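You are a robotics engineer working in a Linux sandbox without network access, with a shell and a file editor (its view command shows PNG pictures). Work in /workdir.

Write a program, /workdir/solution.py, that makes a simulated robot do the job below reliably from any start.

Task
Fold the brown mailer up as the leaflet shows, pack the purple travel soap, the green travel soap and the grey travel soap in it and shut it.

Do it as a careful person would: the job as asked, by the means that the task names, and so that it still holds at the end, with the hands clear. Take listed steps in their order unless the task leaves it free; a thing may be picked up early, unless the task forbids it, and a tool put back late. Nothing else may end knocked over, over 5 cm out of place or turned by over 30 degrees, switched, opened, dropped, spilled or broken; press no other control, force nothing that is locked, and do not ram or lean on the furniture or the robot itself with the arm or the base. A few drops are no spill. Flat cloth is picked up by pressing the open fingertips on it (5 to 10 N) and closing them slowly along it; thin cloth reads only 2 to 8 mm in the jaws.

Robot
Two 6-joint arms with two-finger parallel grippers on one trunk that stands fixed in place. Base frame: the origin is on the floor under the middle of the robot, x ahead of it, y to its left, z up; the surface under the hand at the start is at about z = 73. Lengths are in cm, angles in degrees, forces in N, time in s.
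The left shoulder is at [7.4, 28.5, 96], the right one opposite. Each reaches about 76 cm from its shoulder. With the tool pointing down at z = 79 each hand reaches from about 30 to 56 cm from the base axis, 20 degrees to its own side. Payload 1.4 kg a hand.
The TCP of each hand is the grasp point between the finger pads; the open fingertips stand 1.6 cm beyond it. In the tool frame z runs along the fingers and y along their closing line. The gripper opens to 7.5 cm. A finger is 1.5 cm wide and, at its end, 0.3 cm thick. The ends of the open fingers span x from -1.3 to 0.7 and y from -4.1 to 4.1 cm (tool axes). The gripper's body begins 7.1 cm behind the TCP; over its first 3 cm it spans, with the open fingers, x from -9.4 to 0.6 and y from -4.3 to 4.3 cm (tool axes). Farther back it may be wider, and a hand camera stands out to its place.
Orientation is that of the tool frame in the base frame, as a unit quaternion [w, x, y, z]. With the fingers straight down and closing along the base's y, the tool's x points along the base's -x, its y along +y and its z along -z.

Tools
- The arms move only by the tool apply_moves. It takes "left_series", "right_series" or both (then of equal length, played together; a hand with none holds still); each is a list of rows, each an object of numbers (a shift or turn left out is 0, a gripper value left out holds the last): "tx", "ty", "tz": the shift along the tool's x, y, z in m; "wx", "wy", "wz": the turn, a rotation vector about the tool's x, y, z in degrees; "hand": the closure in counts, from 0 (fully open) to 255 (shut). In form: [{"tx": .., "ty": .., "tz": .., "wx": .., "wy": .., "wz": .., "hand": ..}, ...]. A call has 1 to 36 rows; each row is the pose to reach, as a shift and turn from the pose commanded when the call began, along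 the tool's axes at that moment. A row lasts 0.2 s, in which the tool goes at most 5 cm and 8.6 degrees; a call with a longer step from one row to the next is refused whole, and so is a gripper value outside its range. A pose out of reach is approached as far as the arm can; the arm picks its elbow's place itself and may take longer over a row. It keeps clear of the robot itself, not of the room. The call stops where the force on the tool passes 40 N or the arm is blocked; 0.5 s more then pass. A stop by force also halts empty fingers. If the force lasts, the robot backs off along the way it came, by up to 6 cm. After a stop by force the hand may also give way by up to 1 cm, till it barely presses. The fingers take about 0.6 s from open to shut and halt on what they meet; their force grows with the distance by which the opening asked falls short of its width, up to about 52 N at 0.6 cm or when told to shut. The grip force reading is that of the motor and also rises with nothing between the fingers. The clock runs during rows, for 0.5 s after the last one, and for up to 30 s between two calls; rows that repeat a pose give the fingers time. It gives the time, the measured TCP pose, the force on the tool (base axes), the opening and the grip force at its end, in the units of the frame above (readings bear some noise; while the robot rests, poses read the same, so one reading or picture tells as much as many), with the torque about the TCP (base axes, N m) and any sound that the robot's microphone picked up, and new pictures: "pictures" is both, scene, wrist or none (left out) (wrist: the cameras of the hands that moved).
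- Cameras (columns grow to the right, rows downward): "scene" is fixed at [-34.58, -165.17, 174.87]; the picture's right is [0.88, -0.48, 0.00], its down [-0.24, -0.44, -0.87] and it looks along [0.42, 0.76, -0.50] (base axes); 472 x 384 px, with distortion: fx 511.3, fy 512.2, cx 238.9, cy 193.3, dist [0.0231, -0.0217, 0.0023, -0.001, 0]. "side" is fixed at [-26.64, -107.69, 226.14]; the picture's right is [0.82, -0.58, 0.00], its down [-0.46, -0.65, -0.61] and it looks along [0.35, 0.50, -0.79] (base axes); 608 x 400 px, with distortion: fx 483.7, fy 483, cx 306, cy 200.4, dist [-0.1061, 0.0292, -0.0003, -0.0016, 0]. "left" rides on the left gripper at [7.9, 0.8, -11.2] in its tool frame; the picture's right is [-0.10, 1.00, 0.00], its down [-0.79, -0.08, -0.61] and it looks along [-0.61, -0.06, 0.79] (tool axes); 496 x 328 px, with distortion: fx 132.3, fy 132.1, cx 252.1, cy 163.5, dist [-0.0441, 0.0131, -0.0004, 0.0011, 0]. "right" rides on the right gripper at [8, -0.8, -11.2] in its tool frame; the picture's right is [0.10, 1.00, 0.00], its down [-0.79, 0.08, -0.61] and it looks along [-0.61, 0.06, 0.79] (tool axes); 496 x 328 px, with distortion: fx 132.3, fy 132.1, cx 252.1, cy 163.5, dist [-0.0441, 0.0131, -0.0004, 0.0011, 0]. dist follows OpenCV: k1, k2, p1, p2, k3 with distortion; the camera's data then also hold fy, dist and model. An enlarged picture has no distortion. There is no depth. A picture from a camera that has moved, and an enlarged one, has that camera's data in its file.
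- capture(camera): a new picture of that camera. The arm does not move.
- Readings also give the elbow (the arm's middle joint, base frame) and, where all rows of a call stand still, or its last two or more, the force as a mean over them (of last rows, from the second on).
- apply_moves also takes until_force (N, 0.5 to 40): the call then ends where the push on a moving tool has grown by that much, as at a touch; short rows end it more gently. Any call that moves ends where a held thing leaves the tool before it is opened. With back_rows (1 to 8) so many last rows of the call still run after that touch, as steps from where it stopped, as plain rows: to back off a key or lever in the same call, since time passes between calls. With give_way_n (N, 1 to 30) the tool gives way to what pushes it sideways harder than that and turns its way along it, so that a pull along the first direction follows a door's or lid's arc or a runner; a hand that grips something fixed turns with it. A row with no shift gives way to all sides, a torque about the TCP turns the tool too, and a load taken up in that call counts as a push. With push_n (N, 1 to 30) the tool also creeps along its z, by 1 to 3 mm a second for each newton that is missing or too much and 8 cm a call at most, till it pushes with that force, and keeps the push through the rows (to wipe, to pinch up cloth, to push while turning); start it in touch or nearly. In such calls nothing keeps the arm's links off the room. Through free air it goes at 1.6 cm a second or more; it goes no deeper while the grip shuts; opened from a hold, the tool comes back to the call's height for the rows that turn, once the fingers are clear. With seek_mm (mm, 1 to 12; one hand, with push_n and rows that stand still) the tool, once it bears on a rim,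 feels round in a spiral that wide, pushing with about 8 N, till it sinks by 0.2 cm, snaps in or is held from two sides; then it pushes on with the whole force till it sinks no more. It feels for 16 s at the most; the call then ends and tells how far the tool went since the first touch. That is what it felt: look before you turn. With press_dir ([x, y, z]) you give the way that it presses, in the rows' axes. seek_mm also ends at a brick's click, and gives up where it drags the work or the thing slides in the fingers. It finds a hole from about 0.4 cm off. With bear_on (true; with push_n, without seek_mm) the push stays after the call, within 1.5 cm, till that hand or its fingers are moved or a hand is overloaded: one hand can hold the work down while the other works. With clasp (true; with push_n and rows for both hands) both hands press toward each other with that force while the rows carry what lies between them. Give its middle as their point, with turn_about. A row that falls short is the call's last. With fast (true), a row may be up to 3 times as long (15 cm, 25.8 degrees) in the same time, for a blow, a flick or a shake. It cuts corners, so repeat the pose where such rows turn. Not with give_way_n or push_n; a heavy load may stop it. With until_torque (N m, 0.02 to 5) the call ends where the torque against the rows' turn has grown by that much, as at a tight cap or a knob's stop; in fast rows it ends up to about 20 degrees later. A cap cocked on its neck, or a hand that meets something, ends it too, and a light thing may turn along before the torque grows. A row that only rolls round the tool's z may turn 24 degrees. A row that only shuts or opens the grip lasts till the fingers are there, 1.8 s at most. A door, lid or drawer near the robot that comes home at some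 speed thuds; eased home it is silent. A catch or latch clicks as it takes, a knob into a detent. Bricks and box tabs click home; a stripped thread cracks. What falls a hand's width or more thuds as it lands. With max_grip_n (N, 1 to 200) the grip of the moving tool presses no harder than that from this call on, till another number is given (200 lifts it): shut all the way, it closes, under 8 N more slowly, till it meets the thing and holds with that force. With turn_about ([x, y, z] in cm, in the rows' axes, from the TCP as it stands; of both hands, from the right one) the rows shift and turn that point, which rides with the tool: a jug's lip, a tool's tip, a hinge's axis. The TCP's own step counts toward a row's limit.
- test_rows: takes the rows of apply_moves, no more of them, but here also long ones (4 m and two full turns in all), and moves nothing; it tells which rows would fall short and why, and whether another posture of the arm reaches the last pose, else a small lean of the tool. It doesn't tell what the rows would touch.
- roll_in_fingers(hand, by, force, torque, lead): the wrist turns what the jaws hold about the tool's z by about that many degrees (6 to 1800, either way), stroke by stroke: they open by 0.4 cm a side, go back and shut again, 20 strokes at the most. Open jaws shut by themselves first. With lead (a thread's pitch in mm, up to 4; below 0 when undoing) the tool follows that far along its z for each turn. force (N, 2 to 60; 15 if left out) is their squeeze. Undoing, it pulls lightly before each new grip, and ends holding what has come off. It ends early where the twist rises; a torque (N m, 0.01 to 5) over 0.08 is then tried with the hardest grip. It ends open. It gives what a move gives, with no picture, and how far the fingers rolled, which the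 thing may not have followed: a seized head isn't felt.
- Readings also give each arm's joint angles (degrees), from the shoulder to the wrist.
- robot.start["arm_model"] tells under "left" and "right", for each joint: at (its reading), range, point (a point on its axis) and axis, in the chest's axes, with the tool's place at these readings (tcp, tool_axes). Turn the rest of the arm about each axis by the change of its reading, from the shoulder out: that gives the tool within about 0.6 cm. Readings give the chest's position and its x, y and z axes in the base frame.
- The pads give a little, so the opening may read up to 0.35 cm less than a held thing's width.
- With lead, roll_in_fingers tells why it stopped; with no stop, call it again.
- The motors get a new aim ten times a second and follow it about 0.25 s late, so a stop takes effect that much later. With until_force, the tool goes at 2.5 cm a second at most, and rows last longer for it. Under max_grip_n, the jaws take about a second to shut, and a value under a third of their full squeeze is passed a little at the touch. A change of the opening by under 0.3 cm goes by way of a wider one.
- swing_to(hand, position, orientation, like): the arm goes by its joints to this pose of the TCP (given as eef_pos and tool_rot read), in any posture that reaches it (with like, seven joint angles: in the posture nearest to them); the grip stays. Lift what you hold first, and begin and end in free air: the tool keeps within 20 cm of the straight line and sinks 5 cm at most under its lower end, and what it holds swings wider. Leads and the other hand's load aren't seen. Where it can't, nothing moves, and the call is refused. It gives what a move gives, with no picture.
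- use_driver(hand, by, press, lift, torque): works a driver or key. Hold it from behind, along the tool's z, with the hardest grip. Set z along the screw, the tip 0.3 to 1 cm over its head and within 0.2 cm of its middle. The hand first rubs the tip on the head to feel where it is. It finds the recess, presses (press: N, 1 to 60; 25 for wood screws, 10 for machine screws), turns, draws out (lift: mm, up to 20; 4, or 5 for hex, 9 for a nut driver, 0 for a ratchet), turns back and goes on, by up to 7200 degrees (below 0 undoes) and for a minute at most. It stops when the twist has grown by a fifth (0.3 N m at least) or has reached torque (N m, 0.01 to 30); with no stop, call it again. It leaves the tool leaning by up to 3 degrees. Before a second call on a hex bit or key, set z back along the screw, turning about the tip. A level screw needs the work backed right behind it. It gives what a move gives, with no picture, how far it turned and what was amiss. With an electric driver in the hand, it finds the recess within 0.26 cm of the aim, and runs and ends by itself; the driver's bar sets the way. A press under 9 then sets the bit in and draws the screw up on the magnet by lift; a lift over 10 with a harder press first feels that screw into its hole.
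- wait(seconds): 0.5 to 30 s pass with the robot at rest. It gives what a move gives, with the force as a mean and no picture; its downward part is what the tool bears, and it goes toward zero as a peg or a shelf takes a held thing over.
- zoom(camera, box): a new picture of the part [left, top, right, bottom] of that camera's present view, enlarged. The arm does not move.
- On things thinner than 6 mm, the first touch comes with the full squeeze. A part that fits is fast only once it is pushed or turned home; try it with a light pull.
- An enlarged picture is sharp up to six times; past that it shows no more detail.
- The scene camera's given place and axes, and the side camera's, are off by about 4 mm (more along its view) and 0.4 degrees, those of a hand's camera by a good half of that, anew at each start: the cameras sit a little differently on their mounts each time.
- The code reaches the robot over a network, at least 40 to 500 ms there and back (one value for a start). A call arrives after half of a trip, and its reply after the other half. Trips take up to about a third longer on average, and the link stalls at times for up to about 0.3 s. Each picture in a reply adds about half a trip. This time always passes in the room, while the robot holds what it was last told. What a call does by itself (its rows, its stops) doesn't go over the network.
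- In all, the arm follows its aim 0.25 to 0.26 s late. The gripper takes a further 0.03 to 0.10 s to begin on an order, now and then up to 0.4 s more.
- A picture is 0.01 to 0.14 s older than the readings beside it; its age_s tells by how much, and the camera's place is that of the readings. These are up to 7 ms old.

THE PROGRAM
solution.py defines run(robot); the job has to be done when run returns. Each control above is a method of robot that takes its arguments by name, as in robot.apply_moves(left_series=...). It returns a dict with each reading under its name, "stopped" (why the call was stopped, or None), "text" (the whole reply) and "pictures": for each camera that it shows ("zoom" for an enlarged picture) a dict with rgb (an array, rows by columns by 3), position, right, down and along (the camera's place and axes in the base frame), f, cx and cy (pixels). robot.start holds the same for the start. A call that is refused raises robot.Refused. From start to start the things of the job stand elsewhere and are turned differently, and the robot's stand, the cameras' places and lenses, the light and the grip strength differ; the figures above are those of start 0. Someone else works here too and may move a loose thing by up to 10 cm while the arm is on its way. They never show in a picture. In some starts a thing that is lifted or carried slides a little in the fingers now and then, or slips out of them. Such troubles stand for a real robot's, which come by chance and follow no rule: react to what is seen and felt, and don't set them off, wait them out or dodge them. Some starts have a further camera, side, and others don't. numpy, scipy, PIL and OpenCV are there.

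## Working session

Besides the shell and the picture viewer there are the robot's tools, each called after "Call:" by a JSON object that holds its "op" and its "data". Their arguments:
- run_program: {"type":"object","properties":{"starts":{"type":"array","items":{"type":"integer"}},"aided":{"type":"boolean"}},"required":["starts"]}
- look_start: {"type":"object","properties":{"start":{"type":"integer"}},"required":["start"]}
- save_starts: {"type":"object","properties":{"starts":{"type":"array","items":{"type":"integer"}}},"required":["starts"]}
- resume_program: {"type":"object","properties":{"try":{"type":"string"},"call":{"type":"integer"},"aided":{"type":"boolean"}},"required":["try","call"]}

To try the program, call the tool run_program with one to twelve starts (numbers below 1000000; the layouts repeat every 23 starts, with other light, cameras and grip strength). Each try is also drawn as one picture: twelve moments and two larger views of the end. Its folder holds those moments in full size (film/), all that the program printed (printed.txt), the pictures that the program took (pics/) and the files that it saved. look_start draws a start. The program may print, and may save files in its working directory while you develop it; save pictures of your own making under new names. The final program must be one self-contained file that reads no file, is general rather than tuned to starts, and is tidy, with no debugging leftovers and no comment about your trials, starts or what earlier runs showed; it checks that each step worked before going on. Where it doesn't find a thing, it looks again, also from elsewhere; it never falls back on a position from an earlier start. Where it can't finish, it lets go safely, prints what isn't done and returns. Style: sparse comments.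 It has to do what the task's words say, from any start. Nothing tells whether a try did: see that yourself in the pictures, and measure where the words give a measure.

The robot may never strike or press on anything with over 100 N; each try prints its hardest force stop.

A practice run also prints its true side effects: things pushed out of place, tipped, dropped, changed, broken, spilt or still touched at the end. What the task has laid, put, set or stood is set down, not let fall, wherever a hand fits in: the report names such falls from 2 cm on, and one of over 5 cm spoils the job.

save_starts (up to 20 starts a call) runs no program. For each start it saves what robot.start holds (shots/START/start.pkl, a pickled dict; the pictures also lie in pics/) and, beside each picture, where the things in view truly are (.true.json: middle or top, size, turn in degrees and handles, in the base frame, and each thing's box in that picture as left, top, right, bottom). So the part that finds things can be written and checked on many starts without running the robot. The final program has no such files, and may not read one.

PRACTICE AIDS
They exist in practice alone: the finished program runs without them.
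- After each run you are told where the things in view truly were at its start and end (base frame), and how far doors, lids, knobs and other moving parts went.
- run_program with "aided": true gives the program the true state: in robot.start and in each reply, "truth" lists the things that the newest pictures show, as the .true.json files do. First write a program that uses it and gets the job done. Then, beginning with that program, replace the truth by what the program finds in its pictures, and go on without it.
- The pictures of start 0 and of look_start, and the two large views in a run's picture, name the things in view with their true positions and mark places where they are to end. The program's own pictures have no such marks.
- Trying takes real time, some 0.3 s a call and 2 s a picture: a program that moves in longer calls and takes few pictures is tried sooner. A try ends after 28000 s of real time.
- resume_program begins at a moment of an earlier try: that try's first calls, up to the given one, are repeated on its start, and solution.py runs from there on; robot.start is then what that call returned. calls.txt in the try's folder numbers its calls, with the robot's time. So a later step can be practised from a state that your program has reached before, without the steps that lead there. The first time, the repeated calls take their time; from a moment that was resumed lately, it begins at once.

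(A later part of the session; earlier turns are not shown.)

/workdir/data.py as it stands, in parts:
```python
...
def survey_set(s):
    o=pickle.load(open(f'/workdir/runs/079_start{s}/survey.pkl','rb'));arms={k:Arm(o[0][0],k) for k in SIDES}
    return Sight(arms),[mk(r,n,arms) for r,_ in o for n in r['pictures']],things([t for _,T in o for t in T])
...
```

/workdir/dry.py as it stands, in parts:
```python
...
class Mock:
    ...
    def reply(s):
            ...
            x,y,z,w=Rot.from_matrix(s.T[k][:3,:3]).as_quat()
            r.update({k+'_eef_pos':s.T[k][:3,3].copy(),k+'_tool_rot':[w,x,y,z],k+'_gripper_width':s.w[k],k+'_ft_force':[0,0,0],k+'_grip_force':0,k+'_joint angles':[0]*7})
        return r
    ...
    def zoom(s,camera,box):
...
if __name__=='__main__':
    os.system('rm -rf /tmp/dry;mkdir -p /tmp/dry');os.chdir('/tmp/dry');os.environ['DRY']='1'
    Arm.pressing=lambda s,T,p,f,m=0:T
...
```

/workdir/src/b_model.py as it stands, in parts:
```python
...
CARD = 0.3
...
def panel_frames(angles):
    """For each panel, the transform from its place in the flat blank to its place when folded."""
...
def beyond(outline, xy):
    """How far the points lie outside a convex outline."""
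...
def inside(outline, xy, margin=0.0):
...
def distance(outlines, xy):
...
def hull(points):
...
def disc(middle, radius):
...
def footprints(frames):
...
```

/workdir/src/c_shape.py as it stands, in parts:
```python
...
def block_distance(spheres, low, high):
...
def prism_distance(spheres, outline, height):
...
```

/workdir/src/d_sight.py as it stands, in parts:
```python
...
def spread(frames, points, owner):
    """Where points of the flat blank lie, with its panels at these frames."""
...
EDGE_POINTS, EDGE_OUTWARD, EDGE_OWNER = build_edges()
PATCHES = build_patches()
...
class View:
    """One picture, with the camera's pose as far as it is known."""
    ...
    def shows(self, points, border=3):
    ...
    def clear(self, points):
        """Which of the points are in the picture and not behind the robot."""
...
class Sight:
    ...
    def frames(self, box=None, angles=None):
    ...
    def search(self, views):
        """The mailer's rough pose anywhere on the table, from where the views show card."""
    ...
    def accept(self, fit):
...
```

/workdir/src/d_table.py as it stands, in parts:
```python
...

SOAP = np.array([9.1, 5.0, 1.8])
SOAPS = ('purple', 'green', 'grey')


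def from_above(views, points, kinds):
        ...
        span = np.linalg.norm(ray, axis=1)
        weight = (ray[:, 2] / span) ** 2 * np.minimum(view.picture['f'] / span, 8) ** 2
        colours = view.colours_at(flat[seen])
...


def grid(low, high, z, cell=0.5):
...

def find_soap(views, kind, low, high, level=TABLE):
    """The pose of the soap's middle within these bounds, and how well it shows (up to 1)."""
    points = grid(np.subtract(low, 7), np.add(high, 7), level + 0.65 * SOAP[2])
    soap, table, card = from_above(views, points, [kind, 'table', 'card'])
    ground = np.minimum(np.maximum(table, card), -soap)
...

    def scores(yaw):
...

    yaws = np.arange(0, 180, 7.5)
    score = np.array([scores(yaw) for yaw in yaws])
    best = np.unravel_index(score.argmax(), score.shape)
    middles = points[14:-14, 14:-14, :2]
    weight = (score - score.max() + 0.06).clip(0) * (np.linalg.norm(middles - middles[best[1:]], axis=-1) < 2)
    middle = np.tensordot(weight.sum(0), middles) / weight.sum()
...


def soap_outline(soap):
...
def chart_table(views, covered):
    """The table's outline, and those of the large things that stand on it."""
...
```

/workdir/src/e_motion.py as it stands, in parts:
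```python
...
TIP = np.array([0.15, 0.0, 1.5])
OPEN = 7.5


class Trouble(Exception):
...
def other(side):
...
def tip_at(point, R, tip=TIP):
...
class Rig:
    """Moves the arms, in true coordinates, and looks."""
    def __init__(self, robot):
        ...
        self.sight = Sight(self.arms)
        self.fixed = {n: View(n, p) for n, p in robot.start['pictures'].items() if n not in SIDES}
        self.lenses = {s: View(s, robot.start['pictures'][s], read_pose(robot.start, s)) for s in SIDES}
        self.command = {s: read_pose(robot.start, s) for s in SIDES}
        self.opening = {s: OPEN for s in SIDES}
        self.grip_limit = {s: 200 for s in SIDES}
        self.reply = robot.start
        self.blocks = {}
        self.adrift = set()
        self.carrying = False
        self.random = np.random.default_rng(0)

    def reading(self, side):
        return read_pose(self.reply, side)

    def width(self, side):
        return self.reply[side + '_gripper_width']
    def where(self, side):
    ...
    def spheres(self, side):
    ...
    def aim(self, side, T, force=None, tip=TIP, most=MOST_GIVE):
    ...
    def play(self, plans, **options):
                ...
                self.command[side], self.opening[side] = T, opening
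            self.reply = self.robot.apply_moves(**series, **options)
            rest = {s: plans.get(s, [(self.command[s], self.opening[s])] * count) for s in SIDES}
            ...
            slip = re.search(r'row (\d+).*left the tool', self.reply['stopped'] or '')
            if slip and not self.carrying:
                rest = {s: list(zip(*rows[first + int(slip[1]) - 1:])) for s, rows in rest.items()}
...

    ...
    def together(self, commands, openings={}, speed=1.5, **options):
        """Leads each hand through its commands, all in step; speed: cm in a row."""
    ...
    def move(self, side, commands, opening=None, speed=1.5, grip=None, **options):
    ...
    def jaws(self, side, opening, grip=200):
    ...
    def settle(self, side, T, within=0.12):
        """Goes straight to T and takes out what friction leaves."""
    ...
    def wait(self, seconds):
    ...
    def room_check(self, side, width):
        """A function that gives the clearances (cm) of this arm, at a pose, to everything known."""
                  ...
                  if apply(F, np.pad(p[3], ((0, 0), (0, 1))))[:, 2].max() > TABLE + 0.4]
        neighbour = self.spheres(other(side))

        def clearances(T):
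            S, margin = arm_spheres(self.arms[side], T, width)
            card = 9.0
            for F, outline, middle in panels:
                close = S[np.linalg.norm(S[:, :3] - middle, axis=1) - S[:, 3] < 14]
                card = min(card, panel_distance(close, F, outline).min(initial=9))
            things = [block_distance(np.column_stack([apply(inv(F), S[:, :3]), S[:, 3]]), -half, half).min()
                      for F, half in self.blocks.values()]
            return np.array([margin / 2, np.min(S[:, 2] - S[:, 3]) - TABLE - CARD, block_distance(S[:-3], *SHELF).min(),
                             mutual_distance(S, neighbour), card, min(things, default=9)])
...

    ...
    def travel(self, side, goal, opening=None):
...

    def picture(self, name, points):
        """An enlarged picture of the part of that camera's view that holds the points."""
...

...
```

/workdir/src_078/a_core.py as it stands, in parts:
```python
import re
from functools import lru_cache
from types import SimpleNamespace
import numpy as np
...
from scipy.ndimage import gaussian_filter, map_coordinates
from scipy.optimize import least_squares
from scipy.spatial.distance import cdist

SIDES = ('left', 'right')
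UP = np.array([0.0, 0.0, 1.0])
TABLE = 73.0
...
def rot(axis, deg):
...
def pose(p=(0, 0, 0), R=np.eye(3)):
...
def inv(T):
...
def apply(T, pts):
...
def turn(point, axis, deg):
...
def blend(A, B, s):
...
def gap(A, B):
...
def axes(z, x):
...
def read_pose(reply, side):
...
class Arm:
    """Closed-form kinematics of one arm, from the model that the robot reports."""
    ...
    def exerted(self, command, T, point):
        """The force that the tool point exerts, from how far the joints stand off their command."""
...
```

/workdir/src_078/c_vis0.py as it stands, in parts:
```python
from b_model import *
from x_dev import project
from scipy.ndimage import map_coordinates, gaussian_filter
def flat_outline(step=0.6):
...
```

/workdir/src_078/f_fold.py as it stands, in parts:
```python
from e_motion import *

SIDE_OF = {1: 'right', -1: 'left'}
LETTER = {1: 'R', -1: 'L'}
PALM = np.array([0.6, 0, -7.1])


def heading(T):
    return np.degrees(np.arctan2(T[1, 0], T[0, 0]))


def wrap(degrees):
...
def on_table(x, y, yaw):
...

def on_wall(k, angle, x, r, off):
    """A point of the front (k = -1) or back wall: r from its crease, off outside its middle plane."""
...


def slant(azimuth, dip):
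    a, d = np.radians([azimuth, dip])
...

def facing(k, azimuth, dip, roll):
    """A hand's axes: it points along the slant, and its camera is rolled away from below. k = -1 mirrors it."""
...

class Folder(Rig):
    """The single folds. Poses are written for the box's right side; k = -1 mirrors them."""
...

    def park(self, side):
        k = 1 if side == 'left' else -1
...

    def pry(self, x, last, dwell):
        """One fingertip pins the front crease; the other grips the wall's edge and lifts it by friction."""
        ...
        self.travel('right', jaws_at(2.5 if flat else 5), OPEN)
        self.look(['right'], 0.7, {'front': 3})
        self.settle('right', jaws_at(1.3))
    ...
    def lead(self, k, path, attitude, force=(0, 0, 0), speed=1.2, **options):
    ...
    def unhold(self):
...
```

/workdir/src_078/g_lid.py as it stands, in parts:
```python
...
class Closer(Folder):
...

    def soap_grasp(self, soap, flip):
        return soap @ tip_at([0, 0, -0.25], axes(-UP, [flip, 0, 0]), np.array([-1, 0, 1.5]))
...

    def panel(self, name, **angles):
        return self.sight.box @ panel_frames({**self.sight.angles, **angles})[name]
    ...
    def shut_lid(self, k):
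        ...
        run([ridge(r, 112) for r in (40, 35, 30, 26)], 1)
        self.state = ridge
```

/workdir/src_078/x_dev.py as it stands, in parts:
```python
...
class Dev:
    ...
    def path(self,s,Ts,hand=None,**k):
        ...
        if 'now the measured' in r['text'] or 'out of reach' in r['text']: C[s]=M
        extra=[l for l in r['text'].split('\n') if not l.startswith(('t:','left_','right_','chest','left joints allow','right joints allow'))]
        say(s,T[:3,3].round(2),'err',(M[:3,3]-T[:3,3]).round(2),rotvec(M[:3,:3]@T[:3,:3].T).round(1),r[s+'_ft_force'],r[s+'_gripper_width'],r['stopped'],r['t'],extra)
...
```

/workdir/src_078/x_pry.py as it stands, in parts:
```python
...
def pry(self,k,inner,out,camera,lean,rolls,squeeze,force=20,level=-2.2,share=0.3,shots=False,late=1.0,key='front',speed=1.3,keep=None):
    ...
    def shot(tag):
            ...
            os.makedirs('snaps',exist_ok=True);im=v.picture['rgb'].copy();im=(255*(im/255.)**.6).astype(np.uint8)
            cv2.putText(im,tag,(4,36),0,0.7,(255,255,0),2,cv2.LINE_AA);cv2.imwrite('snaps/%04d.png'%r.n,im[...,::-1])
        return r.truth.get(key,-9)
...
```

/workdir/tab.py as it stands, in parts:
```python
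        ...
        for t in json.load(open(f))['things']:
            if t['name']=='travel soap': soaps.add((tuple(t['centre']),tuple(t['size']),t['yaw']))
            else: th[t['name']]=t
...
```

View /workdir/v.png

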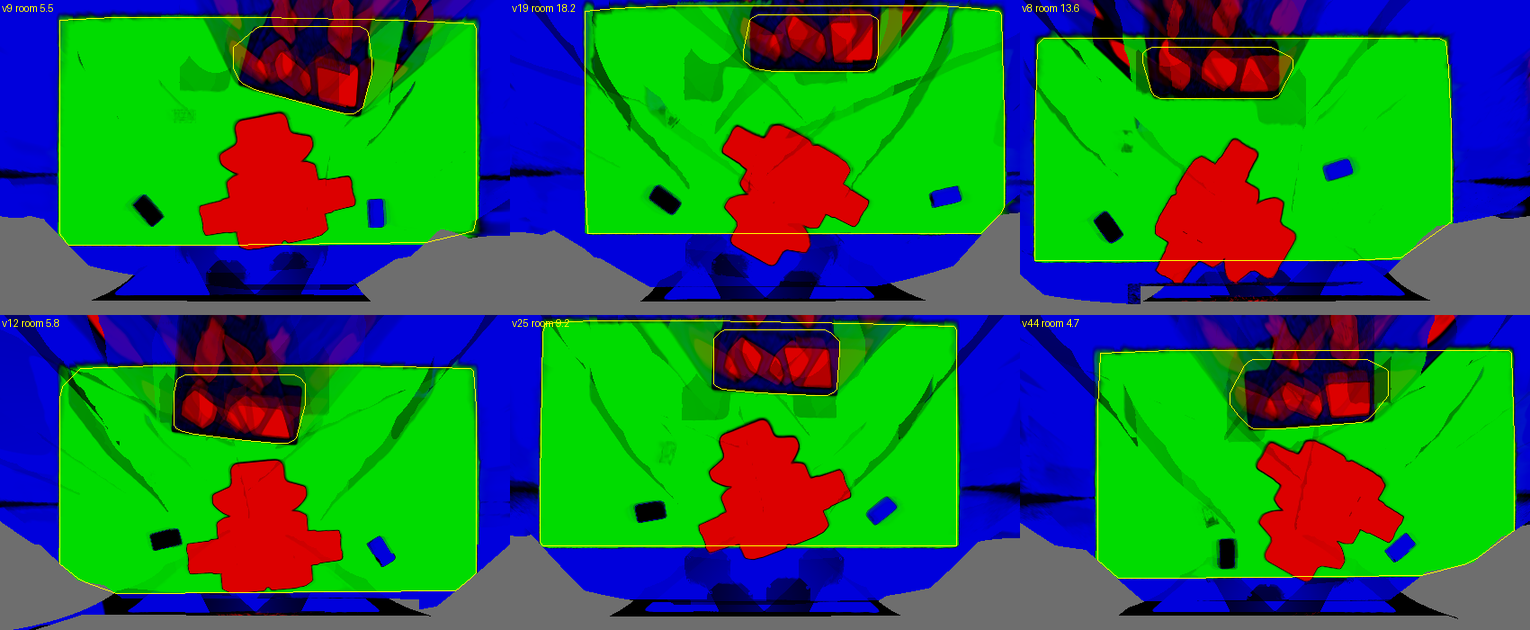

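```bash
cd /workdir; python3 - <<'E'
s=open('src/d_table.py').read()
s=s.replace('''def find_soap(views, kind, low, high, level=TABLE):
    """The pose of the soap's middle within these bounds, and how well it shows (up to 1)."""
    points = grid(np.subtract(low, 7), np.add(high, 7), level + 0.65 * SOAP[2])
''','''def find_soap(views, kind, region, level=TABLE):
    """The pose of the soap's middle within the region, and how well it shows (up to 1)."""
    points = grid(region.min(0) - 7, region.max(0) + 7, level + 0.65 * SOAP[2])
    middles = points[14:-14, 14:-14, :2]
''').replace('''    score = np.array([scores(yaw) for yaw in yaws])
''','''    score = np.array([scores(yaw) for yaw in yaws]) - ~inside(region, middles)
''').replace('''    middles = points[14:-14, 14:-14, :2]
    weight =''','''    weight =''')
open('src/d_table.py','w').write(s)

s=open('src/e_motion.py').read()
a=s.index('        self.fixed = {');b=s.index('    def reading(self')
s=s[:a]+'''        self.command = {s: read_pose(robot.start, s) for s in SIDES}
        self.opening = {s: OPEN for s in SIDES}
        self.grip_limit = {s: 200 for s in SIDES}
        self.reply = robot.start
        self.lenses = {}
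        self.lenses = {name: self.view(name, picture) for name, picture in robot.start['pictures'].items()}
        self.fixed = [name for name in self.lenses if name not in SIDES]
        self.table, self.stands, self.soaps = None, [], {}
        self.adrift = set()
        self.carrying = False
        self.random = np.random.default_rng(0)

'''+s[b:]
s=s.replace('''        neighbour = self.spheres(other(side))
''','''        neighbour = self.spheres(other(side))
        prisms = [(outline, 32) for outline in self.stands] + [(soap_outline(F), SOAP[2]) for F in self.soaps.values()]
''')
s=s.replace('''            card = 9.0
''','''            if self.carrying:
                S = np.vstack([np.column_stack([apply(T, LOAD[:, :3]), LOAD[:, 3]]), S])
            card = 9.0
''')
s=s.replace('''            things = [block_distance(np.column_stack([apply(inv(F), S[:, :3]), S[:, 3]]), -half, half).min()
                      for F, half in self.blocks.values()]
''','''            things = [prism_distance(S, *prism) for prism in prisms]
''')
s=s.replace("OPEN = 7.5\n","OPEN = 7.5\nLOAD = np.array([[x, y, 1.2, 1.2] for x in (-4.6, 0, 2.6) for y in (-1.5, 1.5)])\n")
a=s.index('    def picture(self')
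s=s[:a]+'''    def view(self, name, picture):
        view = View(name, picture, self.reading(name) if name in SIDES else None, np.vstack([self.spheres(s) for s in SIDES]),
                    self.lenses[name].tint if self.lenses else None)
        view.jitter = self.sight.local.get(name, view.jitter)
        self.sight.place(view)
        return view

    def capture(self, name):
        return self.view(name, self.robot.capture(camera=name)['pictures'][name])

    def picture(self, name, points):
        """An enlarged picture of the part of that camera's view that holds the points."""
        lens = copy(self.lenses[name])
        low, high = np.zeros(2), lens.size
        if name in SIDES:
            lens.pose = self.where(name) @ inv(lens.reading) @ lens.given
            low, high = np.array([70, 0]), np.array([lens.size[0] - 70, 0.68 * lens.size[1]])
        uv = lens.project(points[lens.shows(points)])
        if len(uv) < 3:
            return None
        a, b = np.clip(uv.min(0) - 8, low, high), np.clip(uv.max(0) + 8, low, high)
        half = np.max(np.maximum((b - a) / lens.size, 1 / 6)) * lens.size / 2
        middle = np.clip((a + b) / 2, half, lens.size - half)
        reply = self.robot.zoom(camera=name, box=np.r_[middle - half, middle + half].round().astype(int).tolist())
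        return self.view(name, reply['pictures']['zoom'])

    def pictures(self, names, points):
        return [v for v in (self.picture(n, points) for n in names) if v]

    def look(self, slide=1.0, doubts={}, names=('left', 'right', 'scene')):
        """Measures the mailer anew. Where it isn't as expected, it is looked for all over the table."""
        views = self.pictures(names, spread(self.sight.frames(), EDGE_POINTS, EDGE_OWNER))
        fit = self.sight.fit(views, slide, doubts)
        if fit.share < 0.55:
            views += [self.capture(name) for name in self.lenses]
            fit = max((self.sight.fit(views, 2.0, doubts, box) for box in (None, self.sight.search(views))), key=lambda f: f.good)
            if fit.share < 0.4:
                raise Trouble('the mailer does not look as it should')
        self.sight.accept(fit)
        return fit
'''
open('src/e_motion.py','w').write(s)
s=open('src/a_core.py').read()
s=s.replace("import re\n","import re\nfrom copy import copy\n").replace("from scipy.optimize import least_squares\n","")
open('src/a_core.py','w').write(s)
s=open('src/c_vis0.py').read()
s=s.replace("from b_model import *\n","from b_model import *\nfrom scipy.optimize import least_squares\n")
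open('src/c_vis0.py','w').write(s)

s=open('src/f_fold.py').read()
a=s.index('def heading(T)');b=s.index('def on_wall');helpers=s[a:b];s=s[:a]+s[b:]
a=s.index('def slant(');b=s.index('class Folder');helpers+=s[a:b];s=s[:a]+s[b:]
a=s.index('    def park(self');b=s.index('    def pry(');s=s[:a]+s[b:]
s=s.replace('from e_motion import *','from e_slide import *').replace('class Folder(Rig)','class Folder(Mover)')
s=s.replace("self.look(['right'], 0.7, {'front': 3})","self.look(0.7, {'front': 3}, ['right'])")
open('src/f_fold.py','w').write(s)
open('src/e_slide.py','w').write('''from e_motion import *

OUTWARD = {'left': 1, 'right': -1}
SURVEY = [([38, 33, 100], [0.4, 0, -1], [-1, 0, 0]), ([42, 18, 101], [0.25, -0.25, -1], [-0.2, 1, 0]),
          ([33, 48, 101], [0.25, 0.2, -1], [-1, -0.4, 0])]
SURE = 0.42


'''+helpers+'''class Mover(Rig):
    """Finds the things, and slides them about on the table."""

    def raise_hand(self, side, point, z, x):
        m = np.array([1, OUTWARD[side], 1])
        self.travel(side, pose(m * point, axes(m * z, m * x)))

    def park(self, side):
        self.raise_hand(side, [33, 31, 93], [0.35, -0.35, -1], [-1, 0.5, 0])

    def survey(self):
        views = list(self.lenses.values())
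        for count, station in enumerate(SURVEY):
            for side in sorted(SIDES, key=lambda s: -OUTWARD[s] * self.where(s)[1, 3]):
                self.raise_hand(side, *station)
            views += [self.capture(side) for side in SIDES]
            if count == 0:
                views += [self.capture(name) for name in self.fixed]
                continue
            fit = self.sight.fit(views, 2.0, {}, self.sight.search(views))
            if fit.share < 0.55:
                continue
            self.sight.accept(fit)
            self.table, self.stands = chart_table([v for v in views if v.name in SIDES], footprints(self.sight.frames()))
            found = {kind: find_soap(views, kind, self.table) for kind in SOAPS}
            self.soaps = {kind: soap for kind, (soap, score) in found.items() if score > SURE}
            if len(self.soaps) == len(SOAPS):
                return
        raise Trouble('the mailer or one of the soaps was not found')

    def look_at_soap(self, side, kind):
        """Measures a soap anew, from nearby if it is still there. Tells how far off it was."""
        was = self.soaps[kind][:3, 3]
        corners = np.pad(disc(was, 9), ((0, 0), (0, 1)), constant_values=was[2])
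        soap, score = find_soap(self.pictures([side], corners), kind, disc(was, 4))
        if score < SURE:
            soap = self.seek_soap(side, kind)
        self.soaps[kind] = soap
        return np.linalg.norm(soap[:3, 3] - was)

    def seek_soap(self, side, kind):
        views = []
        for station in [None] + SURVEY:
            if station:
                self.raise_hand(side, *station)
            views += [self.capture(name) for name in ([side] if station else self.lenses)]
            soap, score = find_soap(views, kind, self.table)
            if score > SURE + 0.1:
                break
        if score < SURE:
            raise Trouble('the %s soap is nowhere to be seen' % kind)
        return soap

    def easiest(self, side, points):
        """The axes in which this hand best brings its fingertips to all of these points."""
        clearances = self.room_check(side, 0)
        k, out = OUTWARD[side], np.mean(points, 0) - self.arms[side].base
        azimuth = np.degrees(np.arctan2(out[1], out[0]))
        options = [facing(1, azimuth, dip, k * roll) for dip, roll in ((65, 0), (55, 0), (47, 0), (78, 0), (78, 60), (78, -60), (88, 85), (88, -85))]

        def room(R):
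            c = np.array([clearances(tip_at(p + h * UP, R)) for p in points for h in (0, 3)])
            return min(c[:, [0, 2]].min(), c[1::2, 4:].min() + 2, 4)
        return max(options, key=room)

    def stroke(self, thing, goal, fingers, force=6.0):
        """Presses fingertips on a thing and draws it along the table. fingers: each hand's spot on the thing, and its axes."""
        spots, level = {s: spot for s, (spot, _) in fingers.items()}, {s: apply(thing, spot)[2] for s, (spot, _) in fingers.items()}

        def play(stages, speed=1.2):
            self.together({s: [self.aim(s, tip_at(p, R), -f * force * UP) for p, f in stages(s)] for s, (_, R) in fingers.items()}, speed=speed)

        def tips():
            return {s: np.r_[apply(self.where(s), TIP)[:2], level[s]] for s in fingers}

        play(lambda s: [(apply(thing, spots[s]), f) for f in (0, 1)], 0.4)
        spots = {s: apply(inv(thing), p) for s, p in tips().items()}
        count = 2 + int(max(np.multiply(gap(thing, goal), [1, 0.2])))
        play(lambda s: [(apply(blend(thing, goal, u), spots[s]), 1) for u in np.linspace(0, 1, count)])
        aims = {s: apply(goal, spots[s]) for s in fingers}
        for _ in range(4):
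            miss = {s: apply(goal, spots[s]) - p for s, p in tips().items()}
            if max(map(np.linalg.norm, miss.values())) < 0.6:
                break
            play(lambda s: [(aims[s] + u * miss[s], 1) for u in (0.33, 0.67, 1)])
            aims = {s: aims[s] + miss[s] for s in fingers}
        now = tips()
        play(lambda s: [(aims[s] + u * (now[s] - aims[s]), 1) for u in (0.3, 0.6, 1)]
             + [(now[s] + h * UP, f) for h, f in ((0, 0.5), (0, 0), (1.5, 0), (4, 0))])

    def soap_side(self, kind):
        return SIDES[int(self.soaps[kind][1, 3] < 0)]

    def soap_places(self, kind, keep_off):
        """Free places for a soap near its arm, the best first, and whether it can slide to each."""
        soap, base = self.soaps[kind], self.arms[self.soap_side(kind)].base
        others = [soap_outline(F) for name, F in self.soaps.items() if name != kind]
        fixed = footprints(self.sight.frames()) + self.stands
        xy = grid((26, -70), (68, 70), soap[2, 3], 1.5).reshape(-1, 3)
        reach = np.linalg.norm((xy - base)[:, :2], axis=1)
        room = np.min([-beyond(self.table, xy) - 7.5, distance(others, xy) - 9.5, distance(fixed, xy) - 8,
                       distance(keep_off, xy) - 6.5, reach - 24, (60 if keep_off else 42) - reach], 0)
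        xy, reach = xy[room > 0], reach[room > 0]
        shift = xy - soap[:3, 3]
        rim = apply(soap, np.array([[x, y, 0] for x in (-1, -0.3, 0.3, 1) for y in (-1, 0, 1)]) * SOAP / 2)
        steps = np.linspace(0, 1, 12)[:, None] * shift[:, None]
        along = distance(others + fixed, steps[:, :, None] + rim).min(2)
        need = np.minimum(along[:, :1] - 0.3 + 0.1 * np.linalg.norm(steps, axis=2), 2)
        slides = np.all(along > need, 1)
        order = np.argsort(np.linalg.norm(shift, axis=1) + 0.8 * (reach - 43).clip(0) + 25 * ~slides)
        return list(zip(xy[order], slides[order]))

    def slide_soap(self, kind, place):
        side, soap, top = self.soap_side(kind), self.soaps[kind], (SOAP[2] / 2 - 0.05) * UP
        R = self.easiest(side, [soap[:3, 3] + top, place + top])
        self.travel(side, tip_at(soap[:3, 3] + top + 3.5 * UP, R), 0)
        if self.look_at_soap(side, kind) < 2:
            goal = pose(place, self.soaps[kind][:3, :3])
            self.stroke(self.soaps[kind], goal, {side: (top, R)}, 5)
            self.soaps[kind] = goal
            self.look_at_soap(side, kind)

    def flat_room(self, box):
        """How far the flat blank, at this pose, is from the leaflet and from the robot's column."""
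        return distance(self.stands + [disc(np.zeros(2), 7.5)], apply(box, EDGE_POINTS)).min()

    def work_place(self):
        """Where the blank lies while its front and back walls are raised."""
        def cost(box):
            rim = apply(box, [[x, y, 0] for x in (-10.5, 10.5) for y in (-5.4, 5.4)])
            return (abs(box[0, 3] - 43) + 2 * abs(box[1, 3] - 8) + 5 * max(0, 3 - self.flat_room(box))
                    + 4 * max(0, 1 + beyond(self.table, rim).max()))
        return min((on_table(x, y, -168) for x in range(34, 49) for y in (6, 8, 10)), key=cost)

    def next_stroke(self, box, goal):
        angle = np.clip(wrap(heading(goal) - heading(box)), -58, 58)

        def cost(end):
            room = min(self.flat_room(blend(box, end, u)) for u in np.linspace(0.15, 1, 7))
            return (abs(wrap(heading(goal) - heading(end))) / 4 + 0.7 * gap(end, goal)[0] + 20 * max(0, min(2.5, self.flat_room(box)) - room)
                    + 20 * max(0, 11 + beyond(self.table, end[:3, 3])) + 2 * max(0, gap(box, end)[0] - 20))
        middles = [goal[:2, 3] + [dx, dy] for dx in (0, -2, -4, -7, -10, 3) for dy in (0, (box - goal)[1, 3] / 2)]
        return min((on_table(*m, heading(box) + share * angle) for m in middles for share in (1, 0.6, 0.3, 0)), key=cost)

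    def sweep(self, goal):
        """What the blank will pass over on its way to the goal."""
        box, covered = self.sight.box, []
        for _ in range(5):
            end = self.next_stroke(box, goal)
            for u in np.linspace(0, 1, 2 + int(max(np.divide(gap(box, end), [4, 9])))):
                covered += footprints(self.sight.frames(blend(box, end, u)))
            box = end
            if max(gap(box, goal)) < 0.1:
                break
        return covered

    def drag_blank(self, end):
        """One stroke with a fingertip of each hand. The blank lags a little in the turn."""
        box = self.sight.box
        angle = wrap(heading(end) - heading(box))
        fingers = {}
        for side in sorted(SIDES, key=lambda s: -OUTWARD[s] * box[1, 3]):
            spot = apply(inv(box), box[:3, 3] + rot(UP, -angle / 2) @ [0, 11 * OUTWARD[side], 0.25])
            fingers[side] = spot, self.easiest(side, [apply(T, spot) for T in (box, blend(box, end, 0.5), end)])
            self.travel(side, tip_at(apply(box, spot) + 3 * UP, fingers[side][1]), 0)
        self.look()
        if max(np.divide(gap(box, self.sight.box), [1.3, 8])) < 1:
            self.stroke(box, end @ turn([0, 0, 0], UP, np.clip(0.3 * angle, -5, 5)), fingers)
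            self.sight.box = end
            self.look(2.0)
''')
s=open('src/g_lid.py').read()
s=s.replace("SOAP = np.array([9.1, 5.0, 1.8])\n\n","")
a=s.index('    def soap_grasp');b=s.index('    def panel(self')
s=s[:a]+'''    def soap_grasp(self, side, soap, flips=(1, -1)):
        """The upright grasp on a soap at that pose that leaves the arm most room, or None."""
        clearances = self.room_check(side, OPEN)
        grasps = [soap @ tip_at([0, 0, -0.25], axes(-UP, [flip, 0, 0]), np.array([-1, 0, 1.5])) for flip in flips]
        rooms = [min(clearances(pose(h * UP) @ T)[[0, 2]].min() for h in (0, 8)) for T in grasps]
        return grasps[np.argmax(rooms)] if max(rooms) > 1.2 else None

    def pick(self, kind):
        """Tells whether the soap is now in the hand."""
        side = self.soap_side(kind)
        self.travel(side, pose(7 * UP) @ self.soap_grasp(side, self.soaps[kind]), OPEN)
        if self.look_at_soap(side, kind) > 2:
            return False
        grasp = self.soap_grasp(side, self.soaps[kind])
        if grasp is None or gap(grasp, self.where(side))[1] > 25:
            return False
        self.move(side, [self.aim(side, pose(h * UP) @ grasp) for h in (3.5, 0)])
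        self.jaws(side, 0, grip=20)
        if abs(self.width(side) - SOAP[1] + 0.15) > 0.5:
            self.jaws(side, OPEN)
            self.move(side, [self.aim(side, pose(7 * UP) @ grasp)])
            return False
        self.carrying = self.soaps.pop(kind)
        return True

    def set_down(self, side, goal):
        self.move(side, [self.aim(side, pose(-0.2 * UP) @ goal)])
        self.mark('placed', side)
        self.carrying = None
        self.jaws(side, 5.8)

    def pack(self, kind, level):
        side = self.soap_side(kind)
        if not self.pick(kind):
            return False
        goal = self.soap_grasp(side, self.sight.box @ pose([0, 0.3, CARD + (level + 0.5) * SOAP[2]]))
        above = pose((9.5 - level * SOAP[2]) * UP) @ goal
        self.move(side, [self.aim(side, pose(4 * UP) @ self.where(side))], speed=2)
        self.travel(side, above)
        self.settle(side, above, 0.25)
        self.set_down(side, goal)
        self.move(side, [self.aim(side, above)], speed=2.5)
        self.mark('out', side)
        return True

'''+s[b:]
s=s.replace("        self.state = ridge\n",'''        self.sight.angles['back'] = 91

        def seat(rise, tuck, opening=None):
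            F = panel_frames({**self.sight.angles, 'lid': 89 - rise, 'tuck': tuck})
            front, rear = apply(F['tuck'], [0, 26.68, 0]), apply(F['lid'], [0, 20.68, 0])
            R = axes(slant(90, 45) - [0.5 * k, 0, 0], [k, 0, 0])
            up = np.sign(R[1, 1])
            opening = opening or (rear - front) @ R[:, 1] * up
            return self.sight.box @ tip_at(rear, R, TIP + [0, up * opening / 2, 0]), opening

        run([seat(32, 115), seat(26, 112)], 4)
        run([seat(24, 110, 5.5)], 4)
        run([seat(r, 100, OPEN) for r in (24, 18, 12, 6, 0)], 5)
        run([seat(0, 100, OPEN)], 10)
        self.wait(3)
        run([seat(0, 100, OPEN)])
        self.move(side, [pose(6 * UP) @ self.command[side]])
        self.sight.angles.update(lid=90, tuck=90)
''')
open('src/g_lid.py','w').write(s)
s=open('src/e_motion.py').read()
s=s.replace("self.carrying = False","self.carrying = None").replace("if slip and not self.carrying","if slip and self.carrying is None").replace("            if self.carrying:","            if self.carrying is not None:")
open('src/e_motion.py','w').write(s)
E
cat > src/h_job.py <<'E'
from g_lid import *

WALLS = {'back': 5, 'lid': 5, 'front': 5}


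class Job(Closer):
    """The steps of the leaflet, each with its check."""

    def put_aside(self, kind, keep_off):
        """One move of a soap toward a place off these outlines; without any, toward an easy grasp."""
        side = self.soap_side(kind)
        for place, slides in self.soap_places(kind, keep_off):
            if slides:
                self.slide_soap(kind, place)
                return True
            if self.soap_grasp(side, self.soaps[kind]) is not None:
                break
        return False

    def clear_table(self, goal):
        lanes = [hull([[x, y] for x in (31, goal[0, 3] + 9) for y in (-40, 40)]), disc(goal[:3, 3], 27), disc(np.array([41, 0]), 28)]
        for _ in range(12):
            keep_off = self.sweep(goal) + lanes
            in_way = [kind for kind, soap in self.soaps.items()
                      if distance(keep_off, np.vstack([soap_outline(soap), soap[:2, 3]])).min() < 0.8]
            if not in_way:
                return
            if not any(self.put_aside(kind, keep_off) for kind in sorted(in_way, key=lambda k: -abs(self.soaps[k][1, 3]))):
                break
        raise Trouble('the soaps could not be put out of the way')

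    def lay_out(self):
        goal = self.work_place()
        for _ in range(9):
            self.clear_table(goal)
            if max(np.divide(gap(self.sight.box, goal), [2, 5])) < 1 and self.flat_room(self.sight.box) > 1:
                return
            self.drag_blank(self.next_stroke(self.sight.box, goal))
        raise Trouble('the blank could not be laid out')

    def start_front(self):
        self.park('left')
        for attempt in range(6):
            bent = self.sight.angles['front'] > 8
            if self.pry(3.5, 55 if bent else 50, 4 * bent):
                self.sight.angles['front'] = 35 if bent else 20
            self.look(1.0, {'front': 10})
            if self.sight.angles['front'] > 28:
                return
        raise Trouble('the front wall could not be lifted')

    def raise_back(self):
        self.under_lid()
        self.sight.angles['front'] -= 5
        azimuth = 75 - heading(self.sight.box)
        stage = self.wall_stage(1, 1, 1, {45: (azimuth, 17, 90), 95: (azimuth, 20, 90), 120: (azimuth, 35, 90), 148: (azimuth, 50, 90)})
        self.bend('right', stage, np.linspace(44, 148, 10), 12)
        self.unhold()
        self.lead(1, [[3, 18, 9]], (azimuth, 25, 90))
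        self.sight.angles.update(back=79, lid=-12)
        self.park('left')
        self.look(1.0, WALLS)

    def raise_front(self):
        self.finish_front()
        self.sight.angles['front'] = 82
        self.park('left')
        self.look(1.5, WALLS)

    def take(self, k, dip=65, force=6):
        """Grips the front wall and brings the box in front of the robot."""
        self.grip_front(k, dip)
        self.shift_box(on_table(41, -k, -90), force)
        self.look(1.0, WALLS)

    def fold_ears(self, k):
        self.take(-k)
        for wall, name, rest in ((-1, 'ear_f', 85), (1, 'ear_b', 66)):
            self.fold_ear(k, wall)
            self.sight.angles[name + LETTER[k]] = rest

    def ears_left(self):
        self.grip_front(1)
        self.shift_box(on_table(41, -1, -90), 6)
        self.look(1.5, WALLS)
        for wall, name, rest in ((-1, 'ear_f', 85), (1, 'ear_b', 66)):
            self.fold_ear(-1, wall)
            self.sight.angles[name + 'L'] = rest
        self.let_go()
        self.park('right')
        self.look(1.0, {**WALLS, 'ear_fL': 10, 'ear_bL': 10})

    def ears_right(self):
        self.fold_ears(1)

    def outer_right(self):
        self.under_side(1)
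        self.raise_side(1)
        self.leave_side(1)
        self.let_go()
        self.park('left')
        self.look(1.0, {**WALLS, 'outerR': 10})

    def outer_left(self):
        self.take(1, 78)
        self.under_side(-1)
        self.raise_side(-1)
        self.leave_side(-1)
        self.let_go()
        self.look(1.0, {**WALLS, 'outerR': 10, 'outerL': 10})

    def lock_left(self):
        self.right_back_wall(1)
        self.sight.angles['back'] = 87
        self.look(1.0, {**WALLS, 'outerR': 10, 'outerL': 10})
        self.roll_side(-1)
        self.jaws('right', 3)
        self.move('right', [pose(8 * UP) @ self.command['right']])
        self.look(1.0, {**WALLS, 'outerR': 10})
        self.grip_front(1, 72, 6)
        if not self.seat_side(-1):
            raise Trouble('the left wall did not lock')
        self.let_go()
        self.look(1.0, {**WALLS, 'outerR': 10})

    def lock_right(self):
        self.roll_side(1)
        if not self.seat_side(1):
            raise Trouble('the right wall did not lock')
        self.sight.angles['front'] = 89
        for k in (1, -1):
            self.free_side(k)
        self.park('right')
        self.look(1.0, WALLS)

    def pack_soaps(self):
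        level = 0
        for _ in range(14):
            if not self.soaps:
                self.park('left')
                self.park('right')
                self.look(1.0, WALLS)
                return
            kind = min(self.soaps, key=lambda k: (self.soap_side(k), self.soaps[k][0, 3]))
            side = self.soap_side(kind)
            if abs(self.where(other(side))[1, 3]) < 25:
                self.park(other(side))
            if self.soap_grasp(side, self.soaps[kind]) is None:
                self.put_aside(kind, [])
            else:
                level += self.pack(kind, level)
        raise Trouble('the soaps could not be packed')

    def fold_wings(self):
        for k in (1, -1):
            self.take(-k, 65, 5)
            self.fold_wing(k)
            self.park(SIDE_OF[k])
            self.let_go()
            if k > 0:
                self.park('left')
            self.look(1.0, {**WALLS, 'wingR': 10, 'wingL': 10})

    def fold_tuck(self):
        self.crease_tuck(1)
        self.look(1.5, {**WALLS, 'tuck': 10})

    def shut(self):
        self.shut_lid(1)
        self.park('right')
        self.wait(3)
        self.look(1.5, {'lid': 10})

    STEPS = ['survey', 'lay_out', 'start_front', 'raise_back', 'raise_front', 'ears_left', 'ears_right', 'outer_right', 'outer_left',
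             'lock_left', 'lock_right', 'pack_soaps', 'fold_wings', 'fold_tuck', 'shut']
E
cat > src/x_lab.py <<'E'
import pickle,json,os,traceback
from h_job import *
from x_dev import say,true_angles,true_base,SHORT
from c_vis0 import true_box
DRY=os.environ.get('DRY')
class Counted:
    def __init__(s,robot,n=0): s.r=robot;s.n=n;s.start=robot.start;s.Refused=robot.Refused;s.truth={};s.base=None;s.soaps=[];s.last=robot.start
    def __getattr__(s,k):
        f=getattr(s.r,k)
        def g(**kw):
            s.n+=1;r=f(**kw)
            extra=[l for l in r['text'].split('\n') if l and not l.startswith(('t:','stops so far','left_','right_','chest','left joints allow','right joints allow'))]
            if k!='zoom' and k!='capture' and (extra or r['stopped']): say('   !',s.n,k,' | '.join(extra) or r['stopped'])
            s.last=r
            if r.get('truth'):
                s.truth.update(true_angles(r));s.base=true_base(r) or s.base
                s.soaps=[t for t in r['truth'] if t['name']=='travel soap'] or s.soaps
            return r
        return g
def save(job,name):
    r=job.robot;job.robot=None
    pickle.dump((r.n,job),open(name+'.pkl','wb'));job.robot=r
    say('== next',name,r.n,'t',job.reply['t'])
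def restore(robot,path):
    n,job=pickle.load(open('/workdir/runs/'+path+'.pkl','rb'));job.robot=Counted(robot,n);job.__class__=Job
    if DRY: robot.T=dict(job.command);robot.w=dict(job.opening);job.reply=robot.reply()
    return job
def write(job,v,tag):
    os.makedirs('snaps',exist_ok=True)
    im=v.picture['rgb'].copy();cv2.putText(im,'%d %s'%(job.robot.n,tag),(4,18),0,0.6,(255,255,0),1,cv2.LINE_AA)
    cv2.imwrite('snaps/%04d.png'%job.robot.n,im[...,::-1])
def snap(job,tag,cam=None,at=(0,3,4),size=50,keys=None):
    r=job.robot;r.truth={};r.base=None
    P=apply(job.sight.box,np.array(at)+np.array([[1,0,0],[-1,0,0],[0,1,0],[0,-1,0],[0,0,.6],[0,0,-.3]])*size*0.4)
    if cam is None:
        def seen(n):
            L=copy(job.lenses[n]);L.spheres=np.vstack([job.spheres(s) for s in SIDES]);return L.clear(spread(job.sight.frames(),*PATCHES)).mean()
        cam=max(job.fixed,key=seen)
    v=job.picture(cam,P)
    if v is not None: write(job,v,tag)
    b=r.base
    say('#',r.n,tag,b and (b[0][:2],b[1],b[2]),{k:round(v) for k,v in r.truth.items() if abs(v)>1.5 and (not keys or k in keys)})
def tipinfo(job,side,tip=TIP):
    B=job.sight.box
    return 'tip',apply(inv(B)@job.where(side),tip).round(2),'F',(B[:3,:3].T@job.arms[side].exerted(job.command[side],job.reading(side),tip)).round(1),'w',job.width(side)
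CAM=dict(at=(0,3,4),size=46);LOUD=dict(mark=True,note=True)
def _mark(job,tag,side=None,tip=TIP):
    if LOUD['mark']:
        snap(job,tag,**CAM)
        if side: say('     ',*tipinfo(job,side,tip))
Rig.mark=Folder.mark=_mark
Rig.note=Folder.note=lambda j,*a: LOUD['note'] and say('     ',*a)
def closeup(job,side,tag,tip,size=9,keys=None):
    r=job.robot;r.truth={}
    v=job.picture(side,apply(job.where(side),np.array(tip)+np.array([[1,0,0],[-1,0,0],[0,1,0],[0,-1,0]])*size*0.2));write(job,v,tag)
    say('#',r.n,tag,{k:round(v) for k,v in r.truth.items() if abs(v)>0.6 and (not keys or k in keys)},*tipinfo(job,side,tip),job.reply[side+'_grip_force'])
_look=Rig.look
def look(job,slide=1.0,doubts={},*a,**k):
    if DRY: return None
    r=job.robot;r.truth={};r.base=None;n=r.n
    f=_look(job,slide,doubts,*a,**k);S=job.sight;b=r.base
    say('  look',n,S.box[:2,3].round(1),round(heading(S.box)),'true',b and (b[0][:2],b[1]),'%.2f'%f.share,{k:(round(S.angles[k]),r.truth.get(k) and round(r.truth[k])) for k in doubts})
    if os.environ.get('KEEP') or LOUD.get('keep'):
        os.makedirs('looks',exist_ok=True);pickle.dump(([(v.name,v.picture,v.reading,v.spheres,v.tint) for v,_ in f.jitters],job.before,slide,doubts,dict(r.truth),b),open('looks/%04d.pkl'%n,'wb'))
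    return f
def look2(job,*a,**k):
    import copy as C;job.before=C.deepcopy(job.sight)
    try: return look(job,*a,**k)
    finally: job.before=None
Rig.look=look2
_las=Mover.look_at_soap
def las(job,side,kind):
    if DRY: return 0
    d=_las(job,side,kind);F=job.soaps[kind];t=min(job.robot.soaps,key=lambda t:np.linalg.norm(F[:3,3]-t['centre']),default=None)
    say('  soap',job.robot.n,kind,'off %.1f'%d,F[:2,3].round(1),round(heading(F)),'true',t and (t['centre'],t['yaw']));return d
Mover.look_at_soap=las
def play(robot,path=None,until=None,first=None):
    j=restore(robot,path) if path else Job(Counted(robot))
    first=first or (path.split('/')[1] if path else Job.STEPS[0])
    for name in Job.STEPS[Job.STEPS.index(first):]:
        save(j,name)
        if name==until: break
        try: getattr(j,name)()
        except Trouble as e:
            say('TROUBLE',name,j.robot.n,e,[f.name for f in traceback.extract_tb(e.__traceback__)][1:]);snap(j,'trouble',**CAM);break
        if not LOUD['mark']: snap(j,name,**CAM)
    return j
E
cat > dry2.py <<'E'
"""Kinematic dry run of the whole job on all layouts, from the start pictures."""
import sys,os,pickle,time
os.environ['DRY']='1'
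from dry import *
import x_lab
from x_lab import *
from data import *
os.system('rm -rf /tmp/dry;mkdir -p /tmp/dry');os.chdir('/tmp/dry')
Arm.pressing=lambda s,T,p,f,m=0:T
LOUD.update(mark=False,note=False);x_lab.snap=lambda *a,**k:None
D=pickle.load(open('/tmp/sets.pkl','rb'))
def survey(j):
    S,V,th=D.get(('v',N),D['s',N]);j.sight.box=S.box
    for side in SIDES: pass
    for st in SURVEY[:2]:
        for side in sorted(SIDES,key=lambda s:-OUTWARD[s]*j.where(s)[1,3]): j.raise_hand(side,*st)
    j.table,j.stands=chart_table(V,footprints(S.frames()))
    j.soaps={k:find_soap(V,k,j.table)[0] for k in SOAPS}
Job.survey=survey
def wrapm(name,f):
    g=getattr(Job,name)
    def h(j,*a): say('   *',name,f(j,*a));return g(j,*a)
    setattr(Job,name,h)
wrapm('slide_soap',lambda j,k,p:(k,j.soaps[k][:2,3].round().tolist(),p[:2].round().tolist()))
wrapm('drag_blank',lambda j,e:(e[:2,3].round().tolist(),round(heading(e)),round(j.flat_room(e),1)))
def pry(j,*a): Folder.pry(j,*a);return True
def seat(j,k): Folder.seat_side(j,k);return True
Job.pry=pry;Job.seat_side=seat
_w=Job.width;Job.width=lambda j,s:4.85 if j.grip_limit[s]==20 and j.opening[s]==0 and j.sight.angles['outerR']>80 and j.soaps else _w(j,s)
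for N in map(int,sys.argv[2:]):
    open('log.txt','w');t=time.time();m=Mock(N)
    try: play(m,until=sys.argv[1])
    finally:
        L=[l.strip().replace('apply_moves ','').replace("'",'') for l in open('log.txt') if 'next' not in l];print(N,'t',round(m.t),'cpu',round(time.time()-t),' ; '.join(L)[:1500])
E
python3 dry2.py start_front $(seq 0 22)
```

```text
0 t 64 cpu 3 * slide_soap (purple, [27.0, 23.0], [29.0, 47.0]) ; * slide_soap (green, [53.0, 18.0], [56.0, 35.0]) ; * drag_blank ([37.0, 8.0], -168, np.float64(3.2))
1 t 60 cpu 2 * slide_soap (green, [37.0, 33.0], [36.0, 47.0]) ; * slide_soap (purple, [38.0, 18.0], [54.0, 38.0]) ; * drag_blank ([38.0, 8.0], -168, np.float64(2.8))
2 t 77 cpu 3 * slide_soap (grey, [45.0, -39.0], [44.0, -48.0]) ; * slide_soap (purple, [43.0, 38.0], [44.0, 47.0]) ; * slide_soap (green, [63.0, 32.0], [62.0, 36.0]) ; * drag_blank ([45.0, 8.0], -126, np.float64(10.7)) ; * drag_blank ([45.0, 8.0], -168, np.float64(12.8))
3 t 61 cpu 2 * slide_soap (grey, [47.0, -33.0], [46.0, -48.0]) ; * slide_soap (purple, [41.0, 27.0], [41.0, 47.0]) ; * drag_blank ([43.0, 8.0], -168, np.float64(9.2))
4 t 65 cpu 3 * slide_soap (purple, [38.0, 45.0], [38.0, 52.0]) ; * slide_soap (grey, [48.0, -30.0], [46.0, -48.0]) ; * drag_blank ([43.0, 8.0], -158, np.float64(10.5)) ; * drag_blank ([43.0, 8.0], -168, np.float64(10.1))
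5 t 71 cpu 3 * slide_soap (purple, [49.0, 32.0], [46.0, 47.0]) ; * slide_soap (green, [34.0, 17.0], [60.0, 36.0]) ; * drag_blank ([43.0, 8.0], -162, np.float64(10.6)) ; * drag_blank ([43.0, 8.0], -168, np.float64(10.9))
6 t 88 cpu 3 * slide_soap (grey, [32.0, -39.0], [32.0, -48.0]) ; * slide_soap (purple, [32.0, 31.0], [32.0, 47.0]) ; * slide_soap (green, [57.0, 24.0], [59.0, 35.0]) ; * drag_blank ([36.0, 8.0], -118, np.float64(3.8)) ; * drag_blank ([40.0, 8.0], -168, np.float64(3.2)) ; ! 24 NEAR 0.2
7 t 52 cpu 2 * slide_soap (purple, [38.0, 44.0], [36.0, 47.0]) ; * slide_soap (grey, [41.0, -21.0], [54.0, -32.0]) ; * drag_blank ([38.0, 8.0], -168, np.float64(3.4))
8 t 45 cpu 3 * slide_soap (grey, [53.0, -21.0], [59.0, -30.0]) ; * drag_blank ([43.0, 8.0], -168, np.float64(8.2))
9 t 81 cpu 5 * slide_soap (grey, [38.0, -40.0], [38.0, -48.0]) ; * slide_soap (purple, [39.0, 35.0], [40.0, 47.0]) ; * slide_soap (green, [70.0, 24.0], [65.0, 34.0]) ; * drag_blank ([43.0, 8.0], -137, np.float64(8.3)) ; * drag_blank ([43.0, 8.0], -168, np.float64(10.9))
10 t 59 cpu 3 * slide_soap (green, [59.0, 31.0], [59.0, 36.0]) ; * slide_soap (grey, [63.0, -20.0], [60.0, -28.0]) ; * drag_blank ([40.0, 8.0], -126, np.float64(5.7)) ; * drag_blank ([42.0, 8.0], -168, np.float64(3.5))
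11 t 89 cpu 3 * slide_soap (purple, [27.0, 36.0], [28.0, 47.0]) ; * slide_soap (grey, [40.0, -34.0], [40.0, -48.0]) ; * slide_soap (green, [50.0, 23.0], [46.0, 47.0]) ; * drag_blank ([36.0, 8.0], -157, np.float64(3.7)) ; * drag_blank ([43.0, 8.0], -168, np.float64(3.2))
12 t 70 cpu 4 * slide_soap (grey, [31.0, -42.0], [30.0, -48.0]) ; * slide_soap (purple, [35.0, 29.0], [35.0, 47.0]) ; * drag_blank ([37.0, 8.0], -143, np.float64(5.9)) ; * drag_blank ([39.0, 8.0], -168, np.float64(3.8))
13 t 64 cpu 2 * slide_soap (purple, [33.0, 44.0], [34.0, 47.0]) ; * slide_soap (grey, [31.0, -38.0], [32.0, -48.0]) ; * slide_soap (green, [56.0, 28.0], [59.0, 38.0]) ; * drag_blank ([43.0, 8.0], -168, np.float64(5.7))
14 t 67 cpu 3 * slide_soap (green, [55.0, 38.0], [46.0, 47.0]) ; * slide_soap (purple, [43.0, 26.0], [62.0, 36.0]) ; * drag_blank ([45.0, 8.0], -143, np.float64(14.9)) ; * drag_blank ([45.0, 8.0], -168, np.float64(12.8))
15 t 52 cpu 2 * slide_soap (purple, [34.0, 35.0], [36.0, 47.0]) ; * slide_soap (grey, [57.0, -23.0], [59.0, -30.0]) ; * drag_blank ([43.0, 8.0], -168, np.float64(6.6))
16 t 71 cpu 3 * slide_soap (green, [51.0, 34.0], [56.0, 36.0]) ; * slide_soap (purple, [41.0, 24.0], [41.0, 47.0]) ; * drag_blank ([37.0, 8.0], -135, np.float64(4.7)) ; * drag_blank ([39.0, 8.0], -168, np.float64(3.2))
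17 t 59 cpu 2 * slide_soap (grey, [31.0, -35.0], [32.0, -48.0]) ; * slide_soap (purple, [33.0, 23.0], [34.0, 47.0]) ; * drag_blank ([43.0, 8.0], -168, np.float64(5.6))
18 t 69 cpu 3 * slide_soap (purple, [46.0, 42.0], [46.0, 47.0]) ; * slide_soap (grey, [54.0, -38.0], [46.0, -48.0]) ; * drag_blank ([44.0, 8.0], 165, np.float64(13.4)) ; * drag_blank ([44.0, 8.0], -168, np.float64(11.9))
19 t 68 cpu 4 * slide_soap (purple, [43.0, 33.0], [42.0, 47.0]) ; * drag_blank ([45.0, 8.0], 118, np.float64(7.8)) ; * drag_blank ([45.0, 8.0], 176, np.float64(12.6)) ; * drag_blank ([45.0, 8.0], -168, np.float64(12.8))
20 t 59 cpu 2 * slide_soap (purple, [33.0, 42.0], [34.0, 47.0]) ; * slide_soap (grey, [40.0, -29.0], [40.0, -48.0]) ; * drag_blank ([43.0, 8.0], -168, np.float64(6.8))
21 t 101 cpu 5 * slide_soap (grey, [32.0, -42.0], [32.0, -48.0]) ; * slide_soap (green, [43.0, 22.0], [42.0, 47.0]) ; * slide_soap (purple, [30.0, 16.0], [59.0, 38.0]) ; * drag_blank ([43.0, -5.0], 118, np.float64(10.3)) ; * drag_blank ([43.0, 8.0], 176, np.float64(3.4)) ; * drag_blank ([43.0, 8.0], -168, np.float64(3.2))
22 t 58 cpu 2 * slide_soap (green, [55.0, 36.0], [59.0, 38.0]) ; * slide_soap (purple, [32.0, 23.0], [32.0, 47.0]) ; * drag_blank ([43.0, 8.0], -168, np.float64(3.8))
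```

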